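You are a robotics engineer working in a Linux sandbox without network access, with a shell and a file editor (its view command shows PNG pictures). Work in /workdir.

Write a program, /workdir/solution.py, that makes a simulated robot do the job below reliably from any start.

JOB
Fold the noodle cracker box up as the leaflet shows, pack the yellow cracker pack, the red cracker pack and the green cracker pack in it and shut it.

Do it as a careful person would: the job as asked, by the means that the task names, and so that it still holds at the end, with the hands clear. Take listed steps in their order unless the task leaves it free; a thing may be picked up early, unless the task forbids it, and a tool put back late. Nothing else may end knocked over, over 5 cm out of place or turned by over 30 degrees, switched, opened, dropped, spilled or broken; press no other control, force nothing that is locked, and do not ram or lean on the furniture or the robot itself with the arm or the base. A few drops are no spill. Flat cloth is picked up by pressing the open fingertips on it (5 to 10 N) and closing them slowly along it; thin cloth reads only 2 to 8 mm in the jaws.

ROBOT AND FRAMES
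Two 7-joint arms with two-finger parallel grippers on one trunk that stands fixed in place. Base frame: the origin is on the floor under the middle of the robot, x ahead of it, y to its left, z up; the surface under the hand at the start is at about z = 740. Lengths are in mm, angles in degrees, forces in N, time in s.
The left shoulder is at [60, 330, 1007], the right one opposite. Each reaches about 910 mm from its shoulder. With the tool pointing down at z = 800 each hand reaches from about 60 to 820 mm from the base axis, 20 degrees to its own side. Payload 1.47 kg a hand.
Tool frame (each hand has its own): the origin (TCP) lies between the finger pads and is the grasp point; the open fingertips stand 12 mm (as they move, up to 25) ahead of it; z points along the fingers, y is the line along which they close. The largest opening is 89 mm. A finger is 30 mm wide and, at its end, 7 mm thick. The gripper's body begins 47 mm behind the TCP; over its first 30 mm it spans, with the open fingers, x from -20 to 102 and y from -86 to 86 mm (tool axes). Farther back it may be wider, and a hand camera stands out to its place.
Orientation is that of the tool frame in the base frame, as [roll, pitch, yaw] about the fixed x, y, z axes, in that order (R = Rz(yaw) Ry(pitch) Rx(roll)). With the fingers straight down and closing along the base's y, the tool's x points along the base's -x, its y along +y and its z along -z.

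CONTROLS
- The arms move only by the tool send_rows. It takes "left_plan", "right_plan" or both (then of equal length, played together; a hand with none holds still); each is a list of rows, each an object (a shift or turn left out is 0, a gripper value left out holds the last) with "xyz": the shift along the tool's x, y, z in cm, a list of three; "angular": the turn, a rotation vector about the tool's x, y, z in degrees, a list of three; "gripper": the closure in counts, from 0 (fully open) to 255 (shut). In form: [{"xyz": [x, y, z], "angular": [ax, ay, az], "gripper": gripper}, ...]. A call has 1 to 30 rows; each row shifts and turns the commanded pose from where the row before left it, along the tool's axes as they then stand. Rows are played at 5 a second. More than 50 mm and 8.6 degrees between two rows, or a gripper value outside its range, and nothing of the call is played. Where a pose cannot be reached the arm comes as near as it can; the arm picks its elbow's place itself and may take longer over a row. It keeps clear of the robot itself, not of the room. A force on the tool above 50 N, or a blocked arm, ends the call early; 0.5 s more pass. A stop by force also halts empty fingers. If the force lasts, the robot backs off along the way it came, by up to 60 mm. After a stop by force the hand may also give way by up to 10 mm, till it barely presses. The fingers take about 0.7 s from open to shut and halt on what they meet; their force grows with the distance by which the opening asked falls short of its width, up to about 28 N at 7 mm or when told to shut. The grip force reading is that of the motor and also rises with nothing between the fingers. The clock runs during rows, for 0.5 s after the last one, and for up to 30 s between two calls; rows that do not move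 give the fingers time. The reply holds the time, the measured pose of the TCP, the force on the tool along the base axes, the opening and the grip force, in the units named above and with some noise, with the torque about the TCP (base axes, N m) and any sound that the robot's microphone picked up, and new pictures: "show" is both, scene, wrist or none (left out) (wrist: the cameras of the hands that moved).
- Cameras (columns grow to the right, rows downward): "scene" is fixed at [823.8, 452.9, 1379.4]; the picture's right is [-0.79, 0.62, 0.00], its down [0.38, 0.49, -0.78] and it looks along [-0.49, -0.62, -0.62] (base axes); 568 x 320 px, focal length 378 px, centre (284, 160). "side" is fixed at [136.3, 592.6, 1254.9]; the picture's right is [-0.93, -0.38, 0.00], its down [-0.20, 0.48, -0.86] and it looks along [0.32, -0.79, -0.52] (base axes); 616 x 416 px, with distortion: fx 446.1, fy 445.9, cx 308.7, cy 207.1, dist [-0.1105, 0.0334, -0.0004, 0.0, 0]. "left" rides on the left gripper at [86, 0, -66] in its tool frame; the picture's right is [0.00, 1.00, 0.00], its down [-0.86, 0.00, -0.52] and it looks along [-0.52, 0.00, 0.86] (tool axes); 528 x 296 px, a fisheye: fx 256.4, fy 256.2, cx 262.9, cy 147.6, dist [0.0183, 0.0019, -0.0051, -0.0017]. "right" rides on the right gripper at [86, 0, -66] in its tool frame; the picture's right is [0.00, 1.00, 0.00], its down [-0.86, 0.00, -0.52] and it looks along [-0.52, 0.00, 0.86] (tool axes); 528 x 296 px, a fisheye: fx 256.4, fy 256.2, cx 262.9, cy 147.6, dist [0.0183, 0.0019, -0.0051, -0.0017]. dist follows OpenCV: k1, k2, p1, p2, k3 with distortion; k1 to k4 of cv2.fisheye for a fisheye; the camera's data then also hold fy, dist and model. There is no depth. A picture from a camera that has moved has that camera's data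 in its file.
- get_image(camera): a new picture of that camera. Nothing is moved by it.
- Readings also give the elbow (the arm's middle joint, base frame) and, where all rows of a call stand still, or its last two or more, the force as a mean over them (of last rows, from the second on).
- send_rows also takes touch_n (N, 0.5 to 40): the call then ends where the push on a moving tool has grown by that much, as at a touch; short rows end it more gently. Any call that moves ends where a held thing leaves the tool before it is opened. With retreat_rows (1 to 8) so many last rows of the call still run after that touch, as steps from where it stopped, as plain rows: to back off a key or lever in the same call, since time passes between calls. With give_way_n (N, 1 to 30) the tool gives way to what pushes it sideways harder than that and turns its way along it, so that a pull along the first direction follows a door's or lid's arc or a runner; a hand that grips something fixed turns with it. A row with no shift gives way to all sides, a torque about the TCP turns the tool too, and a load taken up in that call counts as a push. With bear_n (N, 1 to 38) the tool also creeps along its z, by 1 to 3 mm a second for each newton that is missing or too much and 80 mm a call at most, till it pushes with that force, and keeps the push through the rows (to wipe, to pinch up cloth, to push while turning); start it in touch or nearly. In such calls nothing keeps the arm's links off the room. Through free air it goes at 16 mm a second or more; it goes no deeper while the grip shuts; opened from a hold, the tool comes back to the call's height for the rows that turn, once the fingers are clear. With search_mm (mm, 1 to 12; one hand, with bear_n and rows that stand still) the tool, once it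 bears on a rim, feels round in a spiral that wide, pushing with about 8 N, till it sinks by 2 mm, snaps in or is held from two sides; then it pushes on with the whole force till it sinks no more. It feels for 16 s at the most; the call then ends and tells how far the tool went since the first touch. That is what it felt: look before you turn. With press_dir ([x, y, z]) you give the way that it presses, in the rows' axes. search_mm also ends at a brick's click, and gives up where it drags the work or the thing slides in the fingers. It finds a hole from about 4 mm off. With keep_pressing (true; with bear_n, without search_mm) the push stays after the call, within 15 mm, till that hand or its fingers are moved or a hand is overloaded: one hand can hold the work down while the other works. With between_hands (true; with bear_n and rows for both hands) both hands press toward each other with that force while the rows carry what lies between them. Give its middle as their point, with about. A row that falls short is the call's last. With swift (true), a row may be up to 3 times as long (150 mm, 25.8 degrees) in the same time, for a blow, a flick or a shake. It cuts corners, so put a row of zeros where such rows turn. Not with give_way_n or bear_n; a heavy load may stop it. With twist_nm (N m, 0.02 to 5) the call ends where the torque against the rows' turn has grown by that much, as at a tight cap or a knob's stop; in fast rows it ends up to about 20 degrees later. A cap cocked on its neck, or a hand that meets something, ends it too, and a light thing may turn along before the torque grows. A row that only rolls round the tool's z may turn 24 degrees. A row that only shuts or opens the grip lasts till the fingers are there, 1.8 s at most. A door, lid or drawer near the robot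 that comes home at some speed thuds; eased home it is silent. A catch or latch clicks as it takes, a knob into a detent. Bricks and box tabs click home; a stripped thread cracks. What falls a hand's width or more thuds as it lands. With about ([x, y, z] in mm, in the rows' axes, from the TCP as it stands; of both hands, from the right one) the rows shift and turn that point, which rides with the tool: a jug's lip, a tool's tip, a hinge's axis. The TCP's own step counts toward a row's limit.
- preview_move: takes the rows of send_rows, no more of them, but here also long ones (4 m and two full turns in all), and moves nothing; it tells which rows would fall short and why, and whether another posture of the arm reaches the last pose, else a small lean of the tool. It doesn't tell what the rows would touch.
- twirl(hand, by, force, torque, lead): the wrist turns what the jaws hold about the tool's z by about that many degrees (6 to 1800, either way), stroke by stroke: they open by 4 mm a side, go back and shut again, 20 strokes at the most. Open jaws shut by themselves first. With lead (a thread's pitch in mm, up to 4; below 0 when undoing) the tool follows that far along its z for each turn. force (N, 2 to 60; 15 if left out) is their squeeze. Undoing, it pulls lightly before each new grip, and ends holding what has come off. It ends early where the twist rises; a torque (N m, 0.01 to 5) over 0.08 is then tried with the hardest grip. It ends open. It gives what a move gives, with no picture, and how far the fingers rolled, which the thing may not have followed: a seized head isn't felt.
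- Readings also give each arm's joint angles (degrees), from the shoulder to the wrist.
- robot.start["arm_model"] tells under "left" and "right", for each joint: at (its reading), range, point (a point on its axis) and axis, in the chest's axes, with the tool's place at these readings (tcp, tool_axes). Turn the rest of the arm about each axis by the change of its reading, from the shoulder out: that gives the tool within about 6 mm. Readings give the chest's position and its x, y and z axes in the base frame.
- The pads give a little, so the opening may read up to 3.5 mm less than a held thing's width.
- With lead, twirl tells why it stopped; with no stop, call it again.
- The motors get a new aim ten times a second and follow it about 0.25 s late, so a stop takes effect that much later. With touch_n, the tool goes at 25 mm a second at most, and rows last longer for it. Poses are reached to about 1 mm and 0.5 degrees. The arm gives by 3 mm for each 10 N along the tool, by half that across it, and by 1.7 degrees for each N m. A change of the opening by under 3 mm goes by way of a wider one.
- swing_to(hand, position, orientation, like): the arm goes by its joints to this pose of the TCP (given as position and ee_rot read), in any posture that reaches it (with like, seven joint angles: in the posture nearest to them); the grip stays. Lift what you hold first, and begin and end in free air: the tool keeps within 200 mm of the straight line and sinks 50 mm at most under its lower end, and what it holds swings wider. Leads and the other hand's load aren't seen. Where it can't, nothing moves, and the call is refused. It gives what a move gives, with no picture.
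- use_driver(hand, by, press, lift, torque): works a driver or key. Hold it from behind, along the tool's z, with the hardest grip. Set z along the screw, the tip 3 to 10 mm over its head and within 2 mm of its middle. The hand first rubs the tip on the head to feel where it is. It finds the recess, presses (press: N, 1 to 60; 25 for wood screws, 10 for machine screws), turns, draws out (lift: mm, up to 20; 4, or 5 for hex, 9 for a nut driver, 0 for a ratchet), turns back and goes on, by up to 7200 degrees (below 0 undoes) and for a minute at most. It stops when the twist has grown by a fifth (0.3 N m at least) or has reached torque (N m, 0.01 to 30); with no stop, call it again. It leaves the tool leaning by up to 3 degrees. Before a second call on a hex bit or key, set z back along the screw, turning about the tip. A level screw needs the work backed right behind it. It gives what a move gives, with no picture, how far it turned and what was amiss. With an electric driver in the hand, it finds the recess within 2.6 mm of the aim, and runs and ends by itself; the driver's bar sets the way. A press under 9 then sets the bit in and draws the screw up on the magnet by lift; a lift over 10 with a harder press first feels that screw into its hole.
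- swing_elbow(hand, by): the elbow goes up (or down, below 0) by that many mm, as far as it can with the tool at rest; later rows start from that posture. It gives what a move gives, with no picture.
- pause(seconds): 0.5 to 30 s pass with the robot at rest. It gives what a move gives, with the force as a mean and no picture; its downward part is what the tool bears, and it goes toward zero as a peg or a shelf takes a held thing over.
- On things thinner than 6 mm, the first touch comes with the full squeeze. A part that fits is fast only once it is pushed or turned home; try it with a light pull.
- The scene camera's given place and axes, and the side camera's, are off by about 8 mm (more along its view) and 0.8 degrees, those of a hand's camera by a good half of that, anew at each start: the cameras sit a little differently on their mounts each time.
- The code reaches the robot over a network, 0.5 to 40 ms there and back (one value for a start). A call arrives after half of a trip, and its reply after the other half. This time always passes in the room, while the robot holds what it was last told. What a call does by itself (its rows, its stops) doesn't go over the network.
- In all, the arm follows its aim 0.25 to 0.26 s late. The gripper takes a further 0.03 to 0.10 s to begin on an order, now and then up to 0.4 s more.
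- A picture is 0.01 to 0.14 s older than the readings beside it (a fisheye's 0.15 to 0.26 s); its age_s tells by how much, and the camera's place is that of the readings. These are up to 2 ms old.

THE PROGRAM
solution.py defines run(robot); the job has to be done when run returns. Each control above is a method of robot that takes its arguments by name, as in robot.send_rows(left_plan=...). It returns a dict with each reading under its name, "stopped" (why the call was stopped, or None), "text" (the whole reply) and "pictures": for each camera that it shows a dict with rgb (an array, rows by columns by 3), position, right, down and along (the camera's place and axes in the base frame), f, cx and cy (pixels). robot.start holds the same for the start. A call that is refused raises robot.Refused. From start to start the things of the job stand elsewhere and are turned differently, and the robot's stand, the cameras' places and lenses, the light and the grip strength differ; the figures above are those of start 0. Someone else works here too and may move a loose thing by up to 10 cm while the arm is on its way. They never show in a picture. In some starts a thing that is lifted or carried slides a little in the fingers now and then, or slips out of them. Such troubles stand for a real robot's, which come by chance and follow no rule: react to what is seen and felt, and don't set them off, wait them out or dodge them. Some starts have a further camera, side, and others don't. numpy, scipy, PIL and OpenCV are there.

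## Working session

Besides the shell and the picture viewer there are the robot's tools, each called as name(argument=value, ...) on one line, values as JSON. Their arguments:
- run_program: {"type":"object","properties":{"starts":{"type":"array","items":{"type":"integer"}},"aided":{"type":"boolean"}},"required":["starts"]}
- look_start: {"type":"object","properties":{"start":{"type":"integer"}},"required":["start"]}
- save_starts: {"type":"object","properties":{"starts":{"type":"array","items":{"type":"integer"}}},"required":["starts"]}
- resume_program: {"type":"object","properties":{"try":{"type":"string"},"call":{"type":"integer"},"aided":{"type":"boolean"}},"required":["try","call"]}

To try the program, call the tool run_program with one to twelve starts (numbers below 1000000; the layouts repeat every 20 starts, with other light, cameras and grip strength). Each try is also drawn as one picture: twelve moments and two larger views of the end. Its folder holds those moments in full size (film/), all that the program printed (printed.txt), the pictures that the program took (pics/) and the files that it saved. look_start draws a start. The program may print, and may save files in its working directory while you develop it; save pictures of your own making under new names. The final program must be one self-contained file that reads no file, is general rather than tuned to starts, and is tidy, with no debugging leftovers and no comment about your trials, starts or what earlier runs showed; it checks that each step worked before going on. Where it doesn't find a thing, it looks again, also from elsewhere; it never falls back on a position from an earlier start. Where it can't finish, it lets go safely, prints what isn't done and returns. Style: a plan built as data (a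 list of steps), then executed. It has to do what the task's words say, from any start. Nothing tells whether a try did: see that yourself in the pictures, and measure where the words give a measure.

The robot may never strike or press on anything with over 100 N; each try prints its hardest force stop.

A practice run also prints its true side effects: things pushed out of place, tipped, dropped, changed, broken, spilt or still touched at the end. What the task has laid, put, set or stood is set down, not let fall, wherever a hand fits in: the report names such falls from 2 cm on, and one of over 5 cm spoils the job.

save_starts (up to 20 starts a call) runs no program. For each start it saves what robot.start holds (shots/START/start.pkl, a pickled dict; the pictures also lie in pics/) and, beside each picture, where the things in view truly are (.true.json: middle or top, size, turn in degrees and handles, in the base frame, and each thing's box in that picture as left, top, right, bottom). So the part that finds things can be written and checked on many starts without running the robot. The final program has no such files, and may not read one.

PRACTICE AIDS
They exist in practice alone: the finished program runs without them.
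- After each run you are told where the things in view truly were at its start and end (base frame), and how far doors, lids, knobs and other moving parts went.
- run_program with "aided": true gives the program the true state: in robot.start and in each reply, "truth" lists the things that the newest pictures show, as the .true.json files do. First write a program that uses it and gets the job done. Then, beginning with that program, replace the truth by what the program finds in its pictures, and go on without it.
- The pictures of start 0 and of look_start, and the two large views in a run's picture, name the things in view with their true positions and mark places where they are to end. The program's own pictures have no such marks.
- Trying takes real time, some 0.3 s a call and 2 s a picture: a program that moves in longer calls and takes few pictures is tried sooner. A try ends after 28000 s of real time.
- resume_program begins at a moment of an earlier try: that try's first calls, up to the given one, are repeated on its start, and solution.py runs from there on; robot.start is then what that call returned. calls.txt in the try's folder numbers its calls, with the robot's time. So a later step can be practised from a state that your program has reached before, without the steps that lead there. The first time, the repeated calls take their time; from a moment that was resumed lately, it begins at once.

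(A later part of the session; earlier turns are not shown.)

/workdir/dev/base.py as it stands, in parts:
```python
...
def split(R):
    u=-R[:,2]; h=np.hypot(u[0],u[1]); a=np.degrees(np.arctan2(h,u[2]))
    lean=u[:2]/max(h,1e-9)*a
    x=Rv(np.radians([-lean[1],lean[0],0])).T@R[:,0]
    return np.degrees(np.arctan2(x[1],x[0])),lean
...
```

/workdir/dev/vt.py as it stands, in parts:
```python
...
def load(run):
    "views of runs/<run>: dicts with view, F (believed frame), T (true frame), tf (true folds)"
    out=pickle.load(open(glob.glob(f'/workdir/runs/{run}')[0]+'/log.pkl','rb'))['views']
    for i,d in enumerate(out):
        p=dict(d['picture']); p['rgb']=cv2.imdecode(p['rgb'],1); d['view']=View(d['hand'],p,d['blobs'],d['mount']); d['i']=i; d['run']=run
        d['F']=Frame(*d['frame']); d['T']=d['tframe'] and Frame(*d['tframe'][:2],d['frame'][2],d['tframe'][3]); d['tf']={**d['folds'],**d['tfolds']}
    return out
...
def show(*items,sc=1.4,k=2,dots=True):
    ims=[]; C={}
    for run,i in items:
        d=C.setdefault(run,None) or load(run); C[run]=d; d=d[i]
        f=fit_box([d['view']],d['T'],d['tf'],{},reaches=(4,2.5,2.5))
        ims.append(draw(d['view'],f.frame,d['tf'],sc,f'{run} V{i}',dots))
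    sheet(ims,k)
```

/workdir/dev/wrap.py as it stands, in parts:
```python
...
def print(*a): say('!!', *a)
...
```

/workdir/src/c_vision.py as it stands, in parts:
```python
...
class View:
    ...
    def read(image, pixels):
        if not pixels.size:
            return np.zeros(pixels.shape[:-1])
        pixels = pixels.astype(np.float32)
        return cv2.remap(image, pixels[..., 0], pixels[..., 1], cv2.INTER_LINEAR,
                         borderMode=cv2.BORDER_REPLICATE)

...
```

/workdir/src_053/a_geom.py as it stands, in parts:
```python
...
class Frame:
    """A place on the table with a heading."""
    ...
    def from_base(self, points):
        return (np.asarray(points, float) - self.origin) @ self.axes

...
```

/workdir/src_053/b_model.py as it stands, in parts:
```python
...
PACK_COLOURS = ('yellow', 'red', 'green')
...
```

```bash
cd /workdir && cat l.sh; ./l.sh 055_start46 16 'WT|NBE|FBE|FWG|FL' | cut -c1-200 | head -22; ./l.sh 055_start52 16 'WT|NBE|FBE|FWG|FL'| cut -c1-200 | sed -n '1p;9,16p';  ./l.sh 055_start22 16 'WT|NBE|FBE|FWG|FL'| cut -c1-200 | sed -n '1p;9,16p'; ./l.sh 055_start54 16 'WT|NBE|FBE|FWG|FL'| cut -c1-230 | head -34
```

```text
#!/bin/bash
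# ./l.sh RUN_startS STEP [DROP-regex] : log of one step
awk -v k="$2" '/^## /{on=($2==k)} on' runs/$1/log.txt | sed -E "s/ (${3:-ZZZ})[=?]-?[0-9]+//g; s/  +/ /g; s/\[ /[/g" | cut -c1-170
## 16 raise the back wall and the lid call 456 t 617 frame [398.9 -51.8 740. ] 3.8 box[-1.9 -0. ]0 NW=50
457 618 withdraw:1031 L[2.2 -184.4 15. ] F[-0.3 0.5 0.3] w0 box[-2.8 1. ]0 NW=50
458 619 withdraw:1032 L[2.5 -182.8 100.3] F[0.5 0.1 -0.6] w0 box[-2.8 1. ]0 NW=50
459 624 clear_hands:1059 L[0.1 127.9 151.1] F[-0.2 -0.1 0. ] w0 R[-21. -219.6 149.9] F[0.9 -0.6 0.4] w0 box[-2.8 1. ]0 NW=50
460 625 clear_hands:1059 L[0.3 128.3 150.9] F[-0.9 -0.8 -0.3] w0 R[-20.5 -219.7 149.3] F[-0. -0.5 0.4] w0 box[-2.8 1. ]0 NW=50
461 626 find_box:978 L[82.4 109.4 134.3] F[0.1 0.4 1. ] w31 box[-2.8 1. ]0 NW=50
 V48 l share 0.93 n198 0.2s err[-0.3 0.1]-0.1
463 628 pinch_front:1086 L[51.9 83.7 62.6] F[-0.2 -0.2 -0.4] w31 box[0.3 -0.1]0 NW=50
464 629 pinch_front:1086 L[52.5 82.8 63.2] F[0.1 -0.6 -0.2] w31 box[0.3 -0.1]0 NW=50
465 631 lower:1050 L[51.9 82.6 19.3] F[0.9 1. -0.3] w31 box[0.3 -0.1]0 NW=50
466 633 pinch_front:1088 L[51.7 82.6 19.1] F[-0.2 0.1 0. ] w10 box[0.3 -1.1]0 NW=50
467 635 find_box:978 R[-48.1 -210.4 142.8] F[-1. -0. 0.3] w25 box[0.3 -1.1]0 NW=50
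468 637 find_box:978 R[-78.8 -199.9 136.2] F[0.6 0.2 0.7] w49 box[0.3 -1.1]0 NW=50
469 639 find_box:978 R[-105.8 -190.9 129.8] F[0.3 -0.1 0.9] w70 box[0.3 -1.1]0 NW=50
 V49 r share 0.99 n98 0.2s err[1.7 -0.8]-0.4
471 642 raise_back_:1386 R[-103.9 -209.9 18.1] F[1. -0.5 0.1] w70 box[-1.7 0.8]0 NW=50
472 642 raise_back_:1386 R[-105.8 -209.5 17.5] F[-0.8 0.6 0.2] w70 box[-1.7 0.8]0 NW=50
473 645 raise_back_:1387 R[-96.7 -209.2 19. ] F[-0.8 1.4 6.3] w3 box[-1.9 -2.2]0 NW=90
474 646 raise_back_:1393 R[-97.2 -209. 19. ] F[0.1 -0.1 -0.3] w3 box[-1.9 -2.2]0 NW=90 STOP row 1 (right hand): the arm was blocked (forearm on somethi
!! Could not raise the back wall and the lid: stopped in row 1 (right hand): the arm was blocked (forearm on something outside); the commanded pose is now the measured on
475 648 withdraw:1029 R[-98. -209.2 18.3] F[-0.6 -0.5 -0.7] w28 box[-0.9 -3.2]1 BW=1 NW=66
476 649 withdraw:1032 R[-96.2 -210.9 165.8] F[0.2 -1. 0. ] w28 box[-2.9 -2.1]0 BW?1 NW=50 rq[36 -49 -50 158 0 64] STOP row 6 (right hand): the arm was blocked; the comman
## 16 raise the back wall and the lid call 467 t 627 frame [398.7 -63.6 740. ] 5.6 box[-0.8 -0.3]0 NW=50
475 639 pinch_front:1086 L[52.8 82.9 62.2] F[-0.7 -0.2 1. ] w30 box[1.3 0.3]0 NW=50
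476 642 lower:1050 L[52.5 82.4 19.2] F[0.4 0.8 -0.6] w30 box[1.3 0.3]0 NW=50
477 643 pinch_front:1088 L[52.4 82.4 19. ] F[-0.2 0.2 0. ] w10 box[1.2 -0.7]0 NW=50
478 645 find_box:978 R[-50.1 -209. 142.1] F[-0.4 0.3 -0.4] w24 box[1.2 -0.7]0 NW=50
479 648 find_box:978 R[-78.8 -199.7 136.1] F[0.3 0.8 -0.2] w49 box[1.2 -0.7]0 NW=50
480 650 find_box:978 R[-104.8 -190.9 130.3] F[0. -0.6 0.9] w70 box[1.2 -0.7]0 NW=50
 V50 r share 0.95 n103 0.2s err[-0.2 0.7]-0.0
483 653 raise_back_:1386 R[-104.9 -209.7 17.2] F[-0.4 0.4 0.9] w70 box[0.2 -0.7]0 NW=50
## 16 raise the back wall and the lid call 431 t 605 frame [396.5 -52.1 740. ] 5.1 box[0.4 -1. ]-0 NW=50
439 617 pinch_front:1086 L[53. 83.4 62.4] F[0.6 -0.3 0. ] w30 box[0.3 -0.7]-0 NW=50
440 619 lower:1050 L[53.7 82.9 18.9] F[0.4 0.1 -1.2] w30 box[0.3 -0.7]-0 NW=50
441 621 pinch_front:1088 L[53.6 82.8 18.7] F[-0.2 -0.1 0.1] w10 box[0.3 -0.7]-0 NW=50
442 623 find_box:978 R[-50.5 -209.5 142.9] F[-0.8 -0.2 0.7] w24 box[0.3 -0.7]-0 NW=50
443 625 find_box:978 R[-80.3 -198.8 135.9] F[0.5 0.6 0.3] w49 box[0.3 -0.7]-0 NW=50
444 627 find_box:978 R[-105.2 -190.3 129.1] F[-0.5 -0.4 -0.2] w70 box[-0.7 -0.6]-0 NW=50
 V47 r share 0.92 n105 0.2s err[1.5 0.8]0.3
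446 630 raise_back_:1386 R[-105.3 -209.5 17.4] F[-1.2 0.9 -0.2] w70 box[-0.5 -0.9]-0 NW=50
## 16 raise the back wall and the lid call 523 t 691 frame [398.1 -51. 740. ] 5.5 box[-2.1 0.2]1 NW=51
524 693 withdraw:1031 L[-2.5 -183.6 16.2] F[-0.2 -0.2 -0.8] w0 box[-2.1 0.2]1 NW=51
525 694 withdraw:1032 L[-2.6 -181.6 98.9] F[0.7 -0.2 -0.2] w0 box[-2.1 0.2]1 NW=51
526 698 clear_hands:1059 L[1.6 127.4 151.5] F[-0.9 -0.2 -0.3] w0 R[-20.1 -220.5 149.6] F[0.6 -0.8 0. ] w0 box[-2.1 0.2]1 NW=51
528 700 clear_hands:1059 L[0.5 127.4 150.9] F[0.3 0.5 -0.1] w0 R[-19.6 -220.8 149.5] F[-0.1 -0.8 -0.9] w0 box[-2.1 0.2]1 NW=51
530 702 find_box:978 L[82.2 111.7 135.9] F[-0.5 1.3 -0.4] w30 box[-2.1 0.2]1 NW=51
 V54 l share 0.89 n189 0.2s err[0.6 0.5]0.0
532 704 pinch_front:1086 L[51.2 81.9 63.4] F[-0.5 0.4 0.6] w30 box[-0.6 -0.5]-0 NW=51
533 704 pinch_front:1086 L[53. 82.6 61.6] F[-0.2 -0.3 -0.8] w30 box[-0.6 -0.5]-0 NW=51
534 707 lower:1050 L[53.2 83.7 15.7] F[0.1 -0.6 -0.6] w30 box[-0.6 -0.5]-0 NW=51
535 708 pinch_front:1088 L[53.2 83.7 15.5] F[-0. 0.4 0.2] w9 box[-0.5 0.5]-0 NW=51
536 710 find_box:978 R[-50.3 -210.3 143. ] F[0. 0.1 0.3] w25 box[-0.5 0.5]-0 NW=51
537 712 find_box:978 R[-78.6 -199. 136.1] F[0.7 0.6 -0.4] w49 box[0.5 0.4]-0 NW=51
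538 714 find_box:978 R[-104.7 -189.8 129.3] F[-0.1 0. 0.1] w70 box[-0.5 0.5]-0 NW=51
 V55 r share 0.95 n106 0.2s err[1.7 0. ]-0.3
540 718 raise_back_:1386 R[-107.3 -209.2 19.7] F[-0.3 0.8 -0.6] w70 box[-0.7 -0.1]0 NW=51
541 718 raise_back_:1386 R[-104.5 -209.9 17.8] F[-0.2 -0.1 -0.2] w70 box[-0.7 -0.1]0 NW=51
542 721 raise_back_:1387 R[-95.3 -210.1 17. ] F[0.5 1.8 2.7] w3 box[-0.9 -2.1]0 NW=90
543 727 raise_back_:1393 R[-96. -72.6 123.1] F[-2.1 -2.1 -0. ] w3 box[0.4 0.8]0 LID=4 NW=90
545 732 raise_back_:1394 R[-94.7 -108.4 105.1] F[-0.8 0.6 3.9] w3 box[0.2 -1.2]1 LID=51 NW=91
547 734 raise_back_:1396 R[-96.4 -121.8 111.9] F[-1. -0.1 -0.1] w3 box[-0.7 -0.1]0 BW=48 LID=30 NW=90
548 736 raise_back_:1397 R[-103.6 -122.1 112.8] F[0.1 0. -0.1] w70 box[-0.8 -1.1]0 BW?48 LID=24 NW=51
549 737 raise_back_:1398 R[-103.9 -84. 134.2] F[-1.1 0.1 0.1] w70 box[-0.8 -1.1]0 BW?48 LID=24 NW=51 REACH rightrow 2 (row 2: the arm would meet the other arm; short by 8
!! Could not raise the back wall and the lid: a pose is out of reach.
550 738 withdraw:1032 R[-103.6 -83.9 134.5] F[0.2 1. 0.6] w70 box[-0.8 -1.1]0 BW?48 LID=24 NW=51 REACH rightrow 1 (row 1: the arm would meet the other arm; short by 33.0 
551 739 withdraw:1029 L[51.5 83.3 16. ] F[0.2 -0. 0.2] w28 box[-0.7 -0.1]0 BW?48 LID=24 NW=51
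552 741 withdraw:1032 L[49.2 83.1 239.8] F[0.4 -0. 0.3] w28 box[-0.7 -0.1]0 BW=36 LID=24 NW=51
553 742 withdraw:1032 R[-105. -83.3 237.5] F[0. 0.1 -0.4] w70 box[-0.7 -0.1]0 BW=36 LID=24 NW=51
554 745 clear_hands:1059 L[3.2 129.2 241.9] F[0.6 -0.3 -0.3] w0 R[-20.7 -221.4 244.9] F[0.5 0. 0.3] w0 box[-0.7 -0.1]0 BW=36 LID=24 NW=51
557 750 clear_hands:1059 L[3.2 129.1 240.7] F[0.2 0.3 0.2] w0 R[-20.2 -220.3 244.2] F[-0.1 -0.8 -0.2] w0 box[-0.7 -0.1]0 BW=36 LID=24 NW=51
559 753 clear_hands:1059 L[3.3 129. 240.7] F[-0.1 -0.2 0.3] w0 R[-20.7 -221.7 245. ] F[-0.2 0.1 -0.1] w0 box[-0.7 -0.1]0 BW=36 LID=24 NW=51
561 755 find_box:978 L[27.9 77.7 190.2] F[-0.5 -0.2 -0.6] w60 box[-0.7 -0.1]0 BW?36 LID=24 NW=51
 V56 l share 0.94 n237 0.3s err[0.6 0.4]0.5 BW36 LID24(24)
563 756 withdraw:1032 L[29.5 80.1 239.6] F[0.2 0.3 -0.3] w60 box[-0.6 -0.4]-0 BW=36 LID=24 NW=51
```

```bash
cd /workdir && sed -i 's/cut -c1-170/cut -c1-${W:-170}/' l.sh; W=330 ./l.sh 055_start46 16 'WT|NBE|FBE|FWG|FL' | sed -n '16,34p' | sed 's/F\[[^]]*\]//g'; W=330 ./l.sh 055_start52 16 'WT|NBE|FBE|FWG|FL' | sed -n '17,24p'; cat dev/dry.py | head -70; ls runs/055_start46/film
```

```text
471 642 raise_back_:1386 R[-103.9 -209.9 18.1]  w70 box[-1.7 0.8]0 NW=50
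472 642 raise_back_:1386 R[-105.8 -209.5 17.5]  w70 box[-1.7 0.8]0 NW=50
473 645 raise_back_:1387 R[-96.7 -209.2 19. ]  w3 box[-1.9 -2.2]0 NW=90
474 646 raise_back_:1393 R[-97.2 -209. 19. ]  w3 box[-1.9 -2.2]0 NW=90 STOP row 1 (right hand): the arm was blocked (forearm on somethi
!! Could not raise the back wall and the lid: stopped in row 1 (right hand): the arm was blocked (forearm on something outside); the commanded pose is now the measured one.
475 648 withdraw:1029 R[-98. -209.2 18.3]  w28 box[-0.9 -3.2]1 BW=1 NW=66
476 649 withdraw:1032 R[-96.2 -210.9 165.8]  w28 box[-2.9 -2.1]0 BW?1 NW=50 rq[36 -49 -50 158 0 64] STOP row 6 (right hand): the arm was blocked; the commanded pose
477 651 withdraw:1029 L[48. 82.1 19.3]  w28 box[-2.8 -1.1]0 BW?1 NW=50
478 652 withdraw:1032 L[48. 83.3 239.8]  w28 box[-2.8 -1.1]0 NW=50
479 653 withdraw:1032 R[-97.7 -209.4 177.4]  w28 box[-2.8 -1.1]0 NW=50 rq[36 -50 -48 157 0 66] STOP row 2 (right hand): the arm was blocked; the commanded pose
480 654 let_go:1044 R[-109.4 -208.6 175.7]  w28 box[-2.8 -1.1]0 NW=50 rq[35 -50 -49 157 1 68] STOP row 2 (right hand): the arm was blocked; the commanded pose
!! Could not raise the back wall and the lid: stopped in row 2 (right hand): the arm was blocked; the commanded pose is now the measured one.
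481 655 withdraw:1032 R[-112.1 -207.7 177.5]  w28 box[-2.8 -1.1]0 NW=50 rq[35 -50 -48 157 1 69] STOP row 2 (right hand): the arm was blocked; the commanded pose
482 657 withdraw:1032 R[-113.8 -207.5 182. ]  w28 box[-2.8 -1.1]0 NW=50 rq[33 -48 -46 156 4 70] STOP row 2 (right hand): the arm was blocked; the commanded pose
483 658 let_go:1044 R[-163.1 -217. 182.3]  w28 box[-2.8 -1.1]0 NW=50 rq[29 -49 -51 156 4 81]
485 660 withdraw:1032 R[-163.8 -217.5 239.7]  w28 box[-2.8 -1.1]0 NW=50
487 664 clear_hands:1059 L[-0.8 129.4 239.9]  w0 R[-18.7 -219.2 239.2]  w0 box[-2.8 -1.1]0 NW=50
488 666 clear_hands:1059 L[-0.7 129.5 239.9]  w0 R[-19.1 -219. 238.9]  w0 box[-2.8 -1.1]0 NW=50
490 669 clear_hands:1059 L[0.3 129. 239.9]  w0 R[-18.9 -219. 239.3]  w0 box[-2.8 -1.1]0 NW=50
484 654 raise_back_:1386 R[-105. -209.4 17.3] F[0.5 -0.8 0. ] w70 box[0.2 -0.7]0 NW=50
485 656 raise_back_:1387 R[-96. -208.5 18.8] F[0.6 1.6 5.5] w3 box[-0.1 -3.6]0 NW=90
486 659 raise_back_:1393 R[-100.3 -204.3 18.4] F[1.2 1.2 0.9] w3 box[-1.8 -0.4]0 NW=89 STOP row 1 (right hand): the arm was blocked; the commanded pose ELBOW 152 -553
!! Could not raise the back wall and the lid: stopped in row 1 (right hand): the arm was blocked; the commanded pose is now the measured one.
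487 660 withdraw:1029 R[-99.8 -203.1 18.4] F[-0.8 -0.2 -0.7] w28 box[-1.1 -3.5]0 BW=1 NW=66 ELBOW 153 -545
488 662 withdraw:1032 R[-98.9 -204. 240.3] F[0. 0. -0.9] w28 box[-2.1 -3.4]0 NW=50 rq[49 -62 -52 147 -9 77] ELBOW 153 -538
490 665 withdraw:1029 L[49. 80.5 19.2] F[0.1 -0.2 -0.1] w27 box[-2. -2.4]0 NW=50
491 666 withdraw:1032 L[50. 82.7 240.8] F[0. -0.7 0.3] w27 box[-2. -2.4]0 NW=50
import sys,glob,pickle,json,os,traceback
os.chdir('/tmp')
B={}; exec(open('/workdir/dev/base.py').read(),B)
exec('\n'.join(open(f).read() for f in sorted(glob.glob('/workdir/src/*.py'))))
np.set_printoptions(suppress=True,precision=0,linewidth=200)
S=int(sys.argv[1]); st=pickle.load(open(f'/workdir/shots/{S}/start.pkl','rb'))
T={}
for f in glob.glob(f'/workdir/shots/{S}/pics/*.true.json'):
    d=json.load(open(f)); d=d if isinstance(d,list) else d.get('things',d)
    for t in d: T[t['name']]=t
class Fake:
    class Refused(Exception): pass
    def __init__(s):
        s.start=st; s.p={h:vec(*st[h+'_position']) for h in HANDS}; s.R={h:B['Rrpy'](st[h+'_ee_rot']) for h in HANDS}; s.w={h:88.6 for h in HANDS}; s.t=0; s.press=set(); s.n=0; s.pics=0
        s.kin={h:B['Kin'](st['arm_model'][h],vec(*st['chest position'])) for h in HANDS}; s.said=set(); s.goal=''; s.rr={}
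    def rep(s):
        s.n+=1; r={'stopped':None,'clock':s.t,'heard':'click'}
        for h in HANDS:
            r.update({h+'_position':list(s.p[h]),h+'_ee_rot':B['rpy'](s.R[h]),h+'_grip_width':s.w[h],h+"_wrist_force":[0,0,4], h+"_elbow":SHOULDER[h]})
            if h in s.press: r[h+'_still pressing with']=24
        return r
    def chk(s,h):
        q,e=s.kin[h].ik(s.p[h],s.R[h]); rng=s.kin[h].rng; m=np.minimum(q-rng[:,0],rng[:,1]-q); key=(s.goal,h)
        r=np.linalg.norm(s.kin[h].fk(q)[2][5]-s.kin[h].pt[0]); s.rr.setdefault(h,[]).append(r)
        if (e>1 or m.min()<2 or abs(q[5])<9) and key not in s.said: s.said.add(key); print('   IK',s.goal,h,s.p[h],'err',round(e,1),q)
        w={k:s.p[k]-s.R[k][:,2]*200 for k in HANDS}; d=np.linalg.norm(w['left']-w['right'])
        if d<138 and (s.goal,'d') not in s.said: s.said.add((s.goal,'d')); print('   close',s.goal,round(d))
    def send_rows(s,left_plan=None,right_plan=None,**kw):
        for h,pl in (('left',left_plan),('right',right_plan)):
            if pl is None: continue
            assert 1<=len(pl)<=30; s.press.discard(h); json.dumps(pl)
            for i,r in enumerate(pl):
                x=vec(*r.get('xyz',(0,0,0)))*10; a=vec(*r.get('angular',(0,0,0))); assert np.linalg.norm(x)<=50 and np.linalg.norm(a)<=8.6,(x,a)
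                s.p[h]=s.p[h]+s.R[h]@x; s.R[h]=s.R[h]@turn(a)
                if 'gripper' in r: s.w[h]=52 if r['gripper']==128 else 88.7-0.348*r['gripper']
                if i%4==3 or i==len(pl)-1: s.chk(h)
            if kw.get('keep_pressing'): s.press.add(h)
        s.t+=0.5+0.2*len(left_plan or right_plan); return s.rep()
    def swing_to(s,hand,position,orientation,like): s.p[hand]=vec(*position); s.R[hand]=B['Rrpy'](orientation); return s.rep()
    def pause(s,seconds): s.t+=seconds; return s.rep()
    def get_image(s,camera): s.pics+=1; return {'pictures':{camera:st['pictures'][camera]}}
R=Fake(); J=[]
def check(c,m):
    if not c: print('      (check)',m)
b=T['noodle cracker box']
search_box=lambda v,f,*a:Frame(*b['centre'][:2],740,b['yaw']%360-180)
fit_box=lambda v,f,folds,*a:Fit(f,folds,1,200)
def measure_box(v,f,folds,loose,unsure):
    folds=dict(folds)
    if 'pry' in J: J.remove('pry')
    return Fit(f,folds,1,200)
_pry=Hinge.pry
def pry(s): _pry(s); return 15
Hinge.pry=pry; Hinge.push=lambda s:15
def find_pack(v,c,m,r):
    t=T.get(c+' cracker pack'); return job.packs.get(c) or Frame(*t['centre'][:2],740,t['yaw'])
fit_pack=lambda v,c,f:(f,1)
job=Job(R)
for goal,act,*a in PLAN:
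    R.goal=goal[:28]; t=R.t; act(job,*a)
    x={h:(round(min(v)),round(max(v))) for h,v in R.rr.items() if min(v)<160 or max(v)>630}; R.rr={}
    if x: print(f'{R.t-t:5.0f}s',goal,x)
print(S,'time',round(R.t),'calls',R.n,'pics',R.pics)
00_0s.png
01_38s.png
02_61s.png
03_98s.png
04_124s.png
05_177s.png
06_227s.png
07_312s.png
08_389s.png
09_533s.png
10_625s.png
11_730s.png
```

View /workdir/runs/055_start46/film.png

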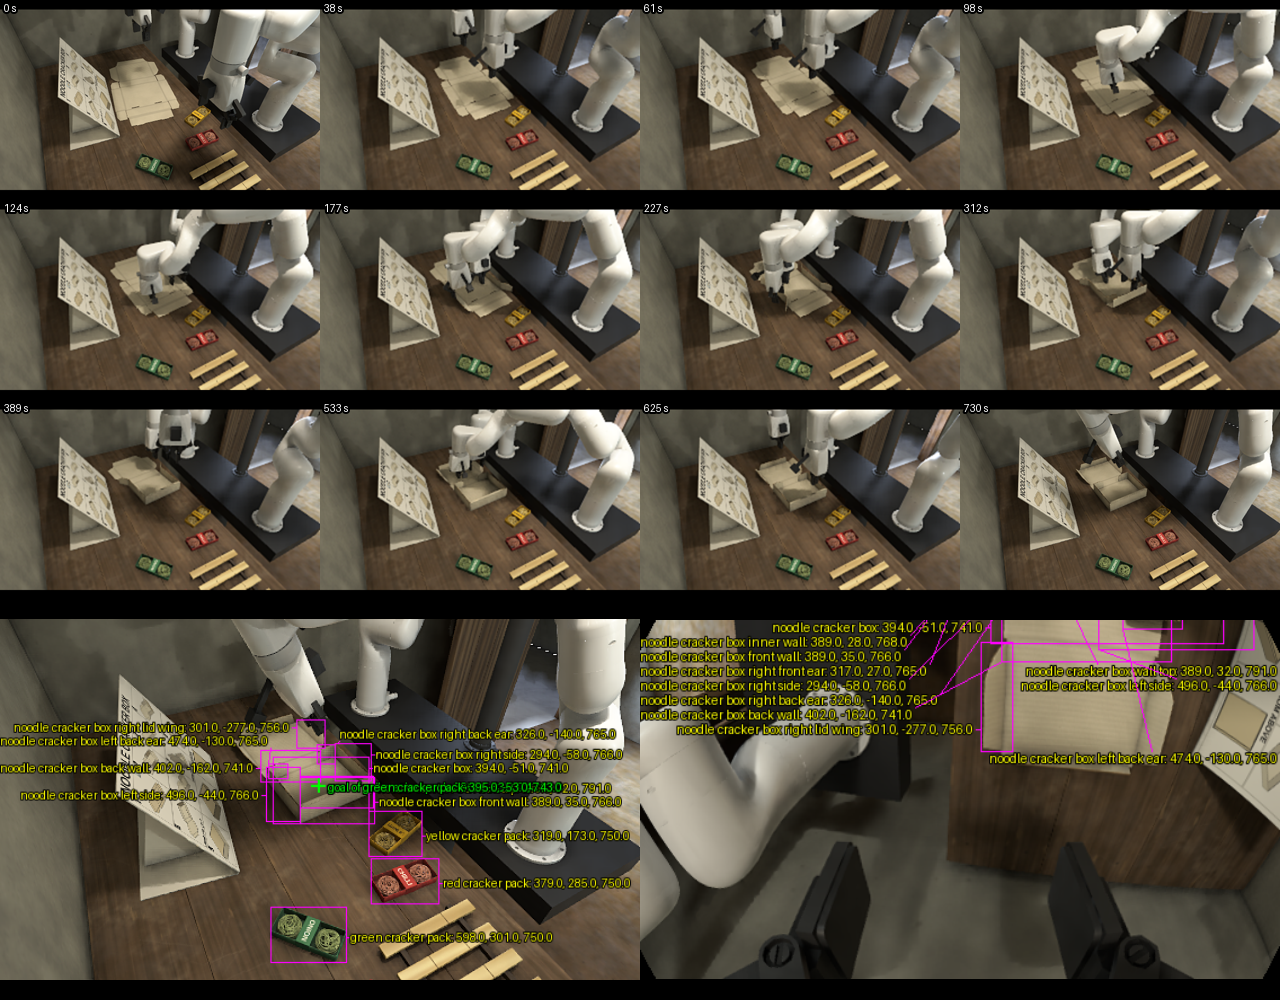

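```bash
cd /workdir && W=250 ./l.sh 055_start49 16 'WT|NBE|FBE|FWG|FL' | sed -n '1p;15,32p' | sed 's/ w[0-9]* box/ box/'; echo; W=250 ./l.sh 055_start49 22 'WT|NBE|FBE|FL' | head -24 | tail -19| sed 's/ w[0-9]* / /g'
```

```text
## 16 raise the back wall and the lid call 469 t 655 frame [404.6 -130.9 740. ] 4.7 box[-0.7 -1. ]0 NW=50
 V49 r share 0.99 n105 0.2s err[-0.2 1.7]0.1
486 682 raise_back_:1386 R[-103.7 -210.5 19. ] F[-0.9 -1. -0.2] box[0.2 -1.7]-0 NW=50
487 683 raise_back_:1386 R[-104.8 -210. 17.4] F[0.8 0.1 0.3] box[0.2 -1.7]-0 NW=50
488 685 raise_back_:1387 R[-96.8 -208.5 18.4] F[1.6 1.7 4.8] box[-1. -3.6]-0 NW=89
489 690 raise_back_:1393 R[-97.8 -72.3 124.6] F[-1.7 -1.9 -0.5] box[0.2 -0.7]-1/2 LID=5 NW=89
490 694 raise_back_:1394 R[-96.8 -106.6 103.9] F[1.3 0.7 3.8] box[-0. -3.7]1 LID=48 NW=90
491 695 raise_back_:1396 R[-96.5 -121. 111.1] F[0.3 0.1 -1. ] box[0.2 -1.7]-0/1 LID=29 NW=90
492 697 raise_back_:1397 R[-106.2 -121. 112.8] F[-0.3 -0. -0.2] box[0.2 -1.7]-0 LID=20 NW=50
493 698 raise_back_:1398 R[-106.3 -75.8 137. ] F[0.7 0.9 0. ] box[0.2 -1.7]-0 LID=20 NW=50
494 699 withdraw:1032 R[-104.6 -72.6 237.9] F[-0.5 0.8 -0.2] box[0.2 -1.7]-0 BW=32 LID?20 NW=50
495 701 withdraw:1029 L[53.5 81.7 16.3] F[0.2 -0.2 0. ] box[0.2 -1.7]-0 BW=32 LID?20 NW=50
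496 702 withdraw:1032 L[51.4 84.6 240.2] F[1. 0.2 -0.8] box[0.2 -1.7]-0 BW=32 LID=20 NW=50
497 706 find_box:978 R[-76.1 -107.6 241.4] F[0.4 -0.4 0.1] box[0.2 -1.7]-0 BW=32 LID=20 NW=50
498 707 find_box:978 R[-71.7 -112.4 239.5] F[0.1 0.1 0. ] box[0.2 -1.7]-0 BW=32 LID=20 NW=50
 V50 r share 0.92 n257 1.3s err[1.8 0.7]0.0 BW32(32) LID*20(20)

626 875 find_box:978 R[-56.8 -137.4 238.8] F[1. -0.2 -0.7] box[-0.1 1.9]-0 BW=32 LID=20 NW=50 FWG=52
627 877 find_box:978 R[-69.6 -109.9 239. ] F[0.1 0.9 -0.9] box[-0.1 1.9]-0 BW=32 LID=20 NW=50 FWG=52
628 878 find_box:978 R[-69.6 -109.8 239. ] F[0.1 0.2 0.2] box[-0.1 1.9]-0 BW=32 LID=20 NW=50 FWG=52
 V76 r share 0.88 n253 1.5s err[1.6 -0.3]0.1 BW32(32) LID*20(20)
630 881 tuck_wings:1522 L[101. 60.1 239.4] F[-0.3 -0.2 1.1] box[-1.6 0.3]-0 BW=32 LID=20 NW=50 FWG=52
631 883 tuck_wings:1523 L[113.2 -3.5 226.3] F[-0. -0.1 0.1] box[-1.6 0.3]-0 BW=32 LID=20 NW=50 FWG=52
632 885 tuck_wings:1523 L[127.3 -65.2 215.8] F[0.4 -0.5 -0.3] box[-1.6 0.3]-0 BW=32 LID=20 NW=50 FWG=52
633 887 tuck_wings:1523 L[139.5 -121.7 204.6] F[-0.2 -0.2 0.2] box[-1.6 0.3]-0 BW=32 LID=20 NW=50 FWG=52
634 889 tuck_wings:1524 L[148.8 -135.7 154.2] F[-0.7 1.1 -0.5] R[-149.6 -135.6 155.5] F[0.5 0.4 0.2] box[-1.6 0.3]-0 BW=32 LID=20 NW=50 FWG=52
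635 890 tuck_wings:1526 L[146.8 -189.4 136.1] F[0.3 -0.4 -0.1] R[-145.6 -189.8 135.1] F[-0.3 0.5 0.7] box[-1.6 0.3]-0 BW=32 LID=20 NW=50 FWG=52
636 892 tuck_wings:1527 L[112. -185.5 140.3] F[4.7 -0.5 -0. ] R[-109.3 -187.2 136.8] F[-4.6 0.4 0.3] box[-3.6 -0.5]2 BW=31 LID=20 NW=96 FWG=95
637 899 tuck_wings:1529 L[110.8 -24.6 142. ] F[3.6 -0.5 1.5] R[-108.3 -24. 139.1] F[-3.2 0.4 1.7] box[-1.9 19.4]1 BW=57 LID=52 NW=100 FWG=92
638 904 tuck_wings:1529 L[108. 45. 53.4] F[-1.4 3.6 9.9] R[-106.6 45.9 52.4] F[-0.3 1.8 7.8] box[-2.9 19.5]1 BW?57 LID?52 NW=85 FWG=85
639 907 tuck_wings:1532 L[144.8 44.9 109.1] F[-0. 0.9 -0.5] R[-143.6 43.6 107.4] F[0.9 -0.1 0.2] box[16.9 15.7]-1 BW?57 LID?52 NW=57 FWG=53
640 908 tuck_wings:1536 L[145.1 44.5 198.1] F[-0.9 0.2 0. ] box[16.9 15.7]-1 BW?57 LID?52 NW=57 FWG=53
641 909 tuck_wings:1536 L[99.9 149.3 201.7] F[-0.3 0.1 -0.7] box[16.9 15.7]-1 BW=27 LID?52 NW=57 FWG?53
642 910 find_box:978 R[-143.7 43.8 146.2] F[-0.6 0.2 0.1] box[16.9 15.7]-1 BW?27 LID?52 NW=57 FWG?53
643 912 find_box:978 R[-88.7 10.3 172.3] F[0.5 1.1 0.1] box[16.9 15.7]-1 BW=27 LID=25 NW=57 FWG?53
 V77 r share 0.55 n110 2.4s err[1.2 -19.3]0.1 BW37(27)! LID*25(25) BAD
```

```bash
cd /workdir && for s in 44 51 55 40; do W=250 ./l.sh 055_start$s 22 'WT|NBE|FBE' | awk '/^!!/{print; exit} 1' | grep -v 'clear_hands\|withdraw' | sed 's/ w[0-9]* / /g' | tail -11; echo; done
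```

```text
614 858 tuck_wings:1536 L[143.1 45.1 200.6] F[-0. -0.3 -0.7] box[-1.5 8.6]-0 BW?62 LID=76 NW=87 FWG=87 FL=99
615 859 tuck_wings:1536 L[100.5 149.8 199.2] F[-0.2 0.2 -0.5] box[-1.5 8.6]-0 BW?62 LID=76 NW=87 FWG=87 FL=99
616 860 find_box:978 R[-146.7 44.4 153.2] F[-0.6 0.2 0.9] box[-1.5 8.6]-0 BW?62 LID=76 NW=87 FWG=87 FL=99
617 861 find_box:978 R[-88.3 11. 169.6] F[-0. -0.2 -0.7] box[-1.5 8.6]-0 BW=86 LID=76 NW=87 FWG?87 FL=99
 V79 r share 0.65 n171 3.0s err[1.2 -1.5]-0.2 BW86(86) LID*76(76)
619 865 shut_lid:1547 R[-19.4 46.4 110. ] F[-0.4 0.1 -0.4] box[-1.2 1.5]0 BW?86 LID=76 NW=87 FWG=87 FL=99
620 869 shut_lid:1548 R[-20. 44.1 48.5] F[-1.4 0.7 3.8] box[-0.2 1.5]0 BW?86 LID=90 NW=88 FWG=88 FL=99
621 870 find_box:978 R[-18.3 43. 149.3] F[-0.3 0.1 0.3] box[-0.2 1.5]0 BW?86 LID=90 NW=88 FWG=88 FL=99
622 872 find_box:978 R[-90.4 10.1 169.1] F[-0.1 -0.3 0. ] box[-0.2 1.5]0 BW=90 LID=90 NW=88 FWG?88 FL=99
 V80 r share 0.70 n162 2.8s err[0.3 -0.2]0.1 BW91(90) LID*61(90)! BAD
!! Could not shut the lid with its wings and flap inside: the lid stands at 61 degrees only.

637 872 tuck_wings:1529 L[109.9 -20.4 139.8] F[2.9 0.4 0.8] R[-109.2 -21. 139.8] F[-5. 0.6 1.2] box[-1.8 10. ]1 BW=63 LID=51 NW=100 FWG=93 FL=100
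638 877 tuck_wings:1529 L[109.7 43.3 51.6] F[3.4 0. 1. ] R[-110.5 43. 50.6] F[-2.7 1.4 -0.1] box[-1.9 9. ]1 BW?63 LID=76 NW=98 FWG=92 FL=100
639 880 tuck_wings:1532 L[142.8 44.6 109.5] F[0.4 0.4 -0.2] R[-143.7 42.4 110.5] F[-0.4 0. -0.1] box[0.1 8.8]1 BW?63 LID=77 NW=89 FWG=88 FL=100
640 881 tuck_wings:1536 L[145.3 44.8 200.7] F[0.2 -0.7 -1.2] box[0.1 8.8]1 BW?63 LID=77 NW=89 FWG=88 FL=100
641 883 tuck_wings:1536 L[99.5 148.9 198.8] F[-0.6 0. -0.8] box[0.1 8.8]1 BW?63 LID=77 NW=89 FWG=88 FL=100
642 884 find_box:978 R[-143.9 41.9 150.8] F[0.8 -0.4 0.1] box[0.1 8.8]1 BW?63 LID=77 NW=89 FWG=88 FL=100
643 885 find_box:978 R[-90.3 10.4 170.9] F[-1. -0.5 -0.3] box[0.1 8.8]1 BW=86 LID=77 NW=89 FWG?88 FL=100
 V79 r share 0.93 n219 1.2s err[0.6 -1.6]-0.8 BW86(86) LID*76(77)
645 888 shut_lid:1547 R[-20.2 45.8 108.8] F[1.2 -0.1 0.4] box[-0.6 1.6]1 BW?86 LID=77 NW=89 FWG=88 FL=100
646 890 shut_lid:1548 R[-20.2 45.5 83.6] F[-1. 0.3 4.7] box[-0.5 2.6]1 BW?86 LID=80 NW=88 FWG=88 FL=100 STOP row 9 (right hand): the force on the tool changed by as muc
!! Could not shut the lid with its wings and flap inside: something keeps the lid from shutting.

666 919 tuck_wings:1529 L[109.8 -15. 136. ] F[3.4 -0.2 0.5] R[-112.2 -12.9 136.3] F[-4.3 0. 0.5] box[-1.8 3.8]1 BW?34 LID=49 NW=94 FWG=93 FL=99
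667 924 tuck_wings:1529 L[110.1 44.3 49.3] F[3.2 -0.5 1.2] R[-112.5 46.4 49.8] F[-2.6 0.5 -0.4] box[-0.7 4.7]1 BW?34 LID=73 NW=94 FWG=92 FL=99
668 926 tuck_wings:1532 L[143.5 45.9 110.3] F[1.3 0.3 0. ] R[-145.7 45.5 109.5] F[-0. 0.8 0. ] box[-0.7 4.7]1 BW?34 LID=73 NW=89 FWG=88 FL=99
669 928 tuck_wings:1536 L[143.9 46.3 198.7] F[-0.8 -0.1 -0.2] box[-0.7 4.7]1 BW?34 LID=73 NW=89 FWG=88 FL=99
670 929 tuck_wings:1536 L[98.1 148.6 197.9] F[0.5 0.6 0. ] box[-0.7 4.7]1 BW?34 LID=73 NW=89 FWG=88 FL=99
671 930 find_box:978 R[-145.9 46.7 149.1] F[-0.1 0.7 0. ] box[-0.7 4.7]1 BW?34 LID=73 NW=89 FWG=88 FL=99
672 932 find_box:978 R[-90.9 9.4 170.2] F[0.8 0.2 0. ] box[-0.7 4.7]1 BW=90 LID=73 NW=89 FWG?88 FL=99
 V77 r share 0.85 n207 1.1s err[0.9 -0.4]-0.0 BW91(90) LID*73(73)
674 934 shut_lid:1547 R[-17.8 45.6 109. ] F[-0.7 -0.1 0.1] box[-0.9 0.4]0 BW?90 LID=73 NW=89 FWG=88 FL=99
675 937 shut_lid:1548 R[-19.8 45.5 83.8] F[-1. -0.4 4.2] box[-0.9 0.4]0 BW?90 LID=76 NW=88 FWG=88 FL=99 STOP row 9 (right hand): the force on the tool changed by as muc
!! Could not shut the lid with its wings and flap inside: something keeps the lid from shutting.

628 882 tuck_wings:1532 L[144.3 44.8 109.1] F[-0.1 0.1 -0.4] R[-143.4 45. 109.5] F[-0.2 0. 0.2] box[-0.3 7.5]0 BW?32 LID=71 NW=89 FWG=88 FL=100
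629 884 tuck_wings:1536 L[143.4 44.2 198.6] F[-0.6 0.8 0. ] box[-0.3 7.5]0 BW?32 LID=71 NW=89 FWG=88 FL=100
630 885 tuck_wings:1536 L[100.7 152.3 199.8] F[0.5 0.9 -0.1] box[-0.3 7.5]0 BW?32 LID=71 NW=89 FWG=88 FL=100
631 887 find_box:978 R[-142.8 44.9 148.7] F[-0.1 -0.1 -0.7] box[-0.3 7.5]0 BW?32 LID=71 NW=89 FWG=88 FL=100
632 889 find_box:978 R[-90.6 10.1 173.3] F[0.1 -0.1 0.1] box[-0.3 7.5]0 BW=90 LID=71 NW=89 FWG?88 FL=100
 V75 r share 0.89 n229 2.6s err[0.7 -0.3]0.5 BW91(90) LID*70(71)
634 893 shut_lid:1547 R[-18.2 45.7 110. ] F[-0.4 1.1 -0.1] box[-0.7 0.3]-0 BW?90 LID=71 NW=89 FWG=88 FL=100
635 897 shut_lid:1548 R[-20.7 45.3 47.2] F[-0.2 0.4 1.8] box[-0.7 0.3]-0 BW?90 LID=91 NW=88 FWG=88 FL=100
636 898 find_box:978 R[-23.1 44.6 148.1] F[-0.5 -0.7 0.7] box[-0.7 0.3]-0 BW?90 LID=91 NW=88 FWG=88 FL=100
637 900 find_box:978 R[-89.5 8.6 167.6] F[1.5 0.3 -0.1] box[-0.7 0.3]-0 BW=90 LID=91 NW=88 FWG?88 FL=100
 V76 r share 0.81 n158 1.7s err[0.7 -1. ]0.7 BW92(90) LID*90(91)
```

```bash
cd /workdir && cat > /tmp/t.py <<'E'
exec(open('/workdir/dev/vt.py').read())
for f in sorted(glob.glob('/workdir/runs/05[35]*/log.pkl')):
    V=pickle.load(open(f,'rb'))['views']; line=f.split('/')[-2]; last=None
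    for i,d in enumerate(V):
        if not d['tframe'] or len(d['tpacks'])<3: continue
        T=Frame(*d['tframe']); p={c:T.from_base(q[:3]) for c,(q,t) in d['tpacks'].items()}
        ins=[c for c in PACK_COLOURS if abs(p[c][0])<100 and abs(p[c][1])<80 and p[c][2]<10]
        if len(ins)>=2 and d['where'].startswith(('look_at','find_box')):
            s=','.join(f'{p[c][0]:.0f}' for c in ins); x=np.array([p[c][0] for c in ins])
            if last is None or len(last)!=len(x) or abs(x-last).max()>1.6: line+=f" | V{i} {s}"; last=x
    if last is not None: print(line, 'Y',[round(p[c][1]) for c in ins])
E
python3 /tmp/t.py; W=200 ./l.sh 055_start55 20 'WT|NBE|FBE|FWG|FL|BW|LID|NW' | tail -14;  W=200 ./l.sh 055_start55 19 'WT|NBE|FBE|FWG|FL|BW|LID|NW' | tail -9
```

```text
053_start25 | V62 -41,40 | V65 -67,61 | V70 -67,63,-1 Y [-3, -2, -9]
053_start27 | V62 -41,42 | V65 -64,64 | V70 -64,64,0 Y [-6, -6, -6]
053_start30 | V57 -41,39 | V60 -64,63 | V65 -64,64,-1 Y [-7, -8, -7]
053_start38 | V57 -41,40 | V60 -69,70 | V69 -69,70,1 Y [-6, -2, -7]
055_start40 | V60 -38,42 | V63 -64,65 | V71 -64,65,1 Y [-4, 0, -2]
055_start43 | V64 -41,40 | V67 -65,62 | V72 -67,66,-0 Y [0, -3, -5]
055_start44 | V60 -42,39 | V63 -62,65 | V75 -65,66,-1 Y [-5, -5, -6]
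055_start49 | V65 -40,41 | V68 -63,64 | V73 -66,65,-1 Y [-4, -3, -5]
055_start51 | V64 -41,39 | V67 -73,54 | V75 -73,54,-1 Y [-2, -3, -8]
055_start54 | V69 -40,39 | V72 -67,61 | V80 -66,62,1 Y [-1, -6, -4]
055_start55 | V65 -40,42 | V68 -67,71 | V73 -72,72,-1 Y [-5, -1, -5]
055_start57 | V62 -41,42 | V65 -65,61 | V70 -66,66,1 Y [-8, -4, -1]
615 839 lower:1050 L[203.1 121.8 14. ] F[0.5 0.8 -0.1] w62 box[0.3 -0.8]-0
616 840 pick_pack:1437 L[202.8 122.2 14.6] F[-0.2 0.3 0.1] w55 box[0.3 -0.8]-0
617 841 pick_pack:1438 L[203.1 122.2 11.5] F[-0.8 -0. -0.4] w55 box[0.3 -0.8]-0
618 843 pick_pack:1439 L[202.9 122.2 13.2] F[0.1 0. -0.5] w52 box[0.3 -0.8]-0
619 846 carry_pack:1462 L[1.1 -1.2 70.6] F[0.2 0.5 -0.1] w52 box[0.3 -0.8]-0
 V72 fit green at[0.1 0.9 56. ] err[-2.8 -1.1 -3. ]0.1 tilt0 share 1.00
621 847 carry_pack:1470 L[-0.4 -5.1 68.3] F[-0.2 -0.7 -0.1] w52 box[0.3 -0.8]-0
622 849 set_down:1449 L[0.4 -5.2 21. ] F[-0.7 -0.6 0.2] w52 box[0.3 -0.8]-0
623 851 set_down:1451 L[-0.2 -4.5 14.6] F[-0.3 1.7 3. ] w52 box[0.3 -0.8]-0
624 852 set_down:1452 L[0.5 -4.5 14.5] F[0. 0.5 3.3] w57 box[0.3 -0.8]-0
625 853 set_down:1453 L[0.3 -3.4 69.2] F[-0.6 0.5 0.4] w57 box[0.3 -0.8]-0
626 854 look_at_pac:1413 L[0.5 -3.1 110.2] F[-0.7 0.2 -1. ] w57 box[0.3 -0.8]-0
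627 855 look_at_pac:1413 L[0.4 -0.8 124.4] F[0.3 -0.4 -0.1] w70 box[0.3 -0.8]-0
 V73 fit green at[-0.4 -4.7 3. ] err[-1. -0.2 0. ]0.9 tilt0 share 0.98
 V67 fit red at[40.7 -0.7 3. ] err[1.5 1.2 0. ]0.5 tilt0 share 1.00
595 817 spread_pack:1498 L[-0.5 -1.5 31.1] F[-0.5 0.5 -1.4] w0 box[-0.2 -0.7]-0
596 818 spread_pack:1498 L[0.2 -2.2 30.3] F[-0.7 -0. -0.2] w0 box[-0.2 -0.7]-0
597 819 lower:1050 L[-2. -1.6 14.7] F[-0.1 0.2 0. ] w0 box[-0.2 -0.7]-0 STOP row 1 (left hand): the force on the tool changed by as much
598 822 spread_pack:1500 L[1.8 -2.1 15. ] F[-0.4 0.7 3.1] w59 box[-0.2 -0.7]-0
599 823 look_at_pac:1413 L[2.1 -0.5 111.4] F[-0.1 0.5 0.1] w59 box[-0.2 -0.7]-0
600 824 look_at_pac:1413 L[-0.5 -2.9 124.1] F[-0.1 0.2 -0.7] w70 box[-0.2 -0.7]-0
 V68 fit yellow at[-67.7 -4.9 3. ] err[0.7 0.6 0. ]0.7 tilt0 share 0.88
 V68 fit red at[72.1 0.2 3. ] err[2.5 -1. 0. ]0.4 tilt0 share 1.00
```

```bash
cd /workdir && grep 'BAD' runs/055_start113/log.txt | cut -c1-110 | head -8; W=190 ./l.sh 055_start113 5 'NBE|FBE|WT' | tail -12;  for s in 44 49 46; do grep 'BAD' runs/055_start$s/log.txt | cut -c1-110 | head -4; done; cat > /tmp/t.py <<'E'
exec(open('/workdir/dev/vt.py').read())
show(('055_start44',80),('055_start49',77),('055_start49',78),('055_start46',50),sc=1.3)
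E
python3 /tmp/t.py
```

```text
  V19 l share 0.82 n127 1.5s err[1.  0.3]0.2 FFE*88(57)! BAD
  V20 l share 0.85 n153 1.1s err[-0.9 -1.6]0.1 FFE*88(57)! BAD
  V28 l share 0.83 n85 1.5s err[ 1.6 -0.9]0.2 FS89(87) FW*10(1)! NS88(92) BAD
  V31 l share 0.75 n102 1.4s err[ 1.1 -1. ]0.1 FS90(89) FW*10(1)! NS89(92) BAD
  V34 l share 0.67 n118 1.1s err[0.1 8.9]0.2 FS90(89) FW*24(1)! NS89(92) BAD
  V35 l share 0.72 n124 1.0s err[0.9 8.6]0.6 FS91(89) FW*25(1)! NS89(92) BAD
  V36 l share 0.67 n130 1.2s err[ 0.5 11.1]0.4 FW*4(-0) BAD
  V37 l share 0.59 n151 0.6s err[-1.5 13.7]0.5 BAD
 V18 l share 0.91 n174 0.2s err[-1.3 -1.1]0.1
168 222 fold_ear:1256 L[141.1 78.2 61.2] F[0.5 0.8 0. ] w60 box[1.3 1.1]-0 NS=92 FS=93 NFE?-35 FFE=-38
169 222 fold_ear:1256 L[139.9 76.2 61.7] F[-0.5 -0.2 -0.4] w60 box[1.3 1.1]-0 NS=92 FS=93 NFE?-35 FFE=-38
170 229 fold_ear:1257 L[95.2 66.8 15.1] F[1.6 11.5 -1.7] w14 box[9.2 -21.2]-8 NS=91 FS=93 NFE=-34 FFE=94 STOP row 29 (left hand): the held thing left the tool; the comma
171 229 fold_ear:1257 L[97. 65.1 17.1] F[0.9 11.4 -3.6] w14 box[9.1 -22.2]-8/1 NS=91 FS=92 NFE=-34 FFE=94
172 231 fold_ear:1259 L[94.6 58. 89.4] F[0.6 -0.7 -0.2] w17 box[9.2 -21.2]-8 NS=91 FS=82 NFE=-34 FFE=57
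173 231 find_box:978 L[94. 58. 102.] F[0.2 0.4 0.2] w17 box[9.2 -21.2]-8 NS=91 FS=82 NFE=-34 FFE=57
174 234 find_box:978 L[103.5 118.1 119.3] F[-0.1 0.9 0.9] w50 box[9.2 -21.2]-8 NS=91 FS=82 NFE=-34 FFE=57
175 235 find_box:978 L[107.1 140. 124.9] F[0.3 -0.3 0.3] w61 box[9.4 -20.2]-8 NS=91 FS=82 NFE=-34 FFE=57
 V19 l share 0.82 n127 1.5s err[1. 0.3]0.2 FFE*88(57)! BAD
177 238 find_box:978 L[103.9 139.6 175.7] F[0.1 0.6 0.2] w61 box[-1. -0.3]-0 NS=91 FS=82 NFE=-34 FFE=57
 V20 l share 0.85 n153 1.1s err[-0.9 -1.6]0.1 FFE*88(57)! BAD
  V80 r share 0.70 n162 2.8s err[ 0.3 -0.2]0.1 BW91(90) LID*61(90)! BAD
  V81 l share 0.85 n229 0.2s err[ 1.6 -0.2]-0.1 BW91(90) LID65(90)! BAD
  V82 r share 0.78 n193 2.6s err[13.2 -0.7]-0.1 BW91 LID*90(90) BAD
  V83 r share 0.76 n156 2.4s err[19.7 -0.8]0.1 BW91(90) LID*56(90)! BAD
  V18 l share 0.84 n92 0.2s err[  1.6 -10.3]-0.3 BAD
  V77 r share 0.55 n110 2.4s err[  1.2 -19.3]0.1 BW37(27)! LID*25(25) BAD
  V78 r share 0.55 n130 2.4s err[ 1.2 -8.3]-0.3 BW35 LID*24(25) BAD
  V79 r share 0.68 n168 2.6s err[  1.5 -21.8]0.0 BW36 LID*28 BAD
  V50 l share 0.78 n196 0.6s err[-0.5  0.6]-0.4 BW35 LID22(0)! BAD
  V51 l share 0.77 n154 0.6s err[-1.1  0.4]-0.3 BW33 LID21(0)! BAD
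  V52 r share 0.30 n38 0.6s err[-67.1  30.9]-0.4 BW32(0)! LID19 BAD
  V53 r share 0.33 n44 0.5s err[-0.4  0.3]-0.6 BW34(0)! LID21 BAD
```

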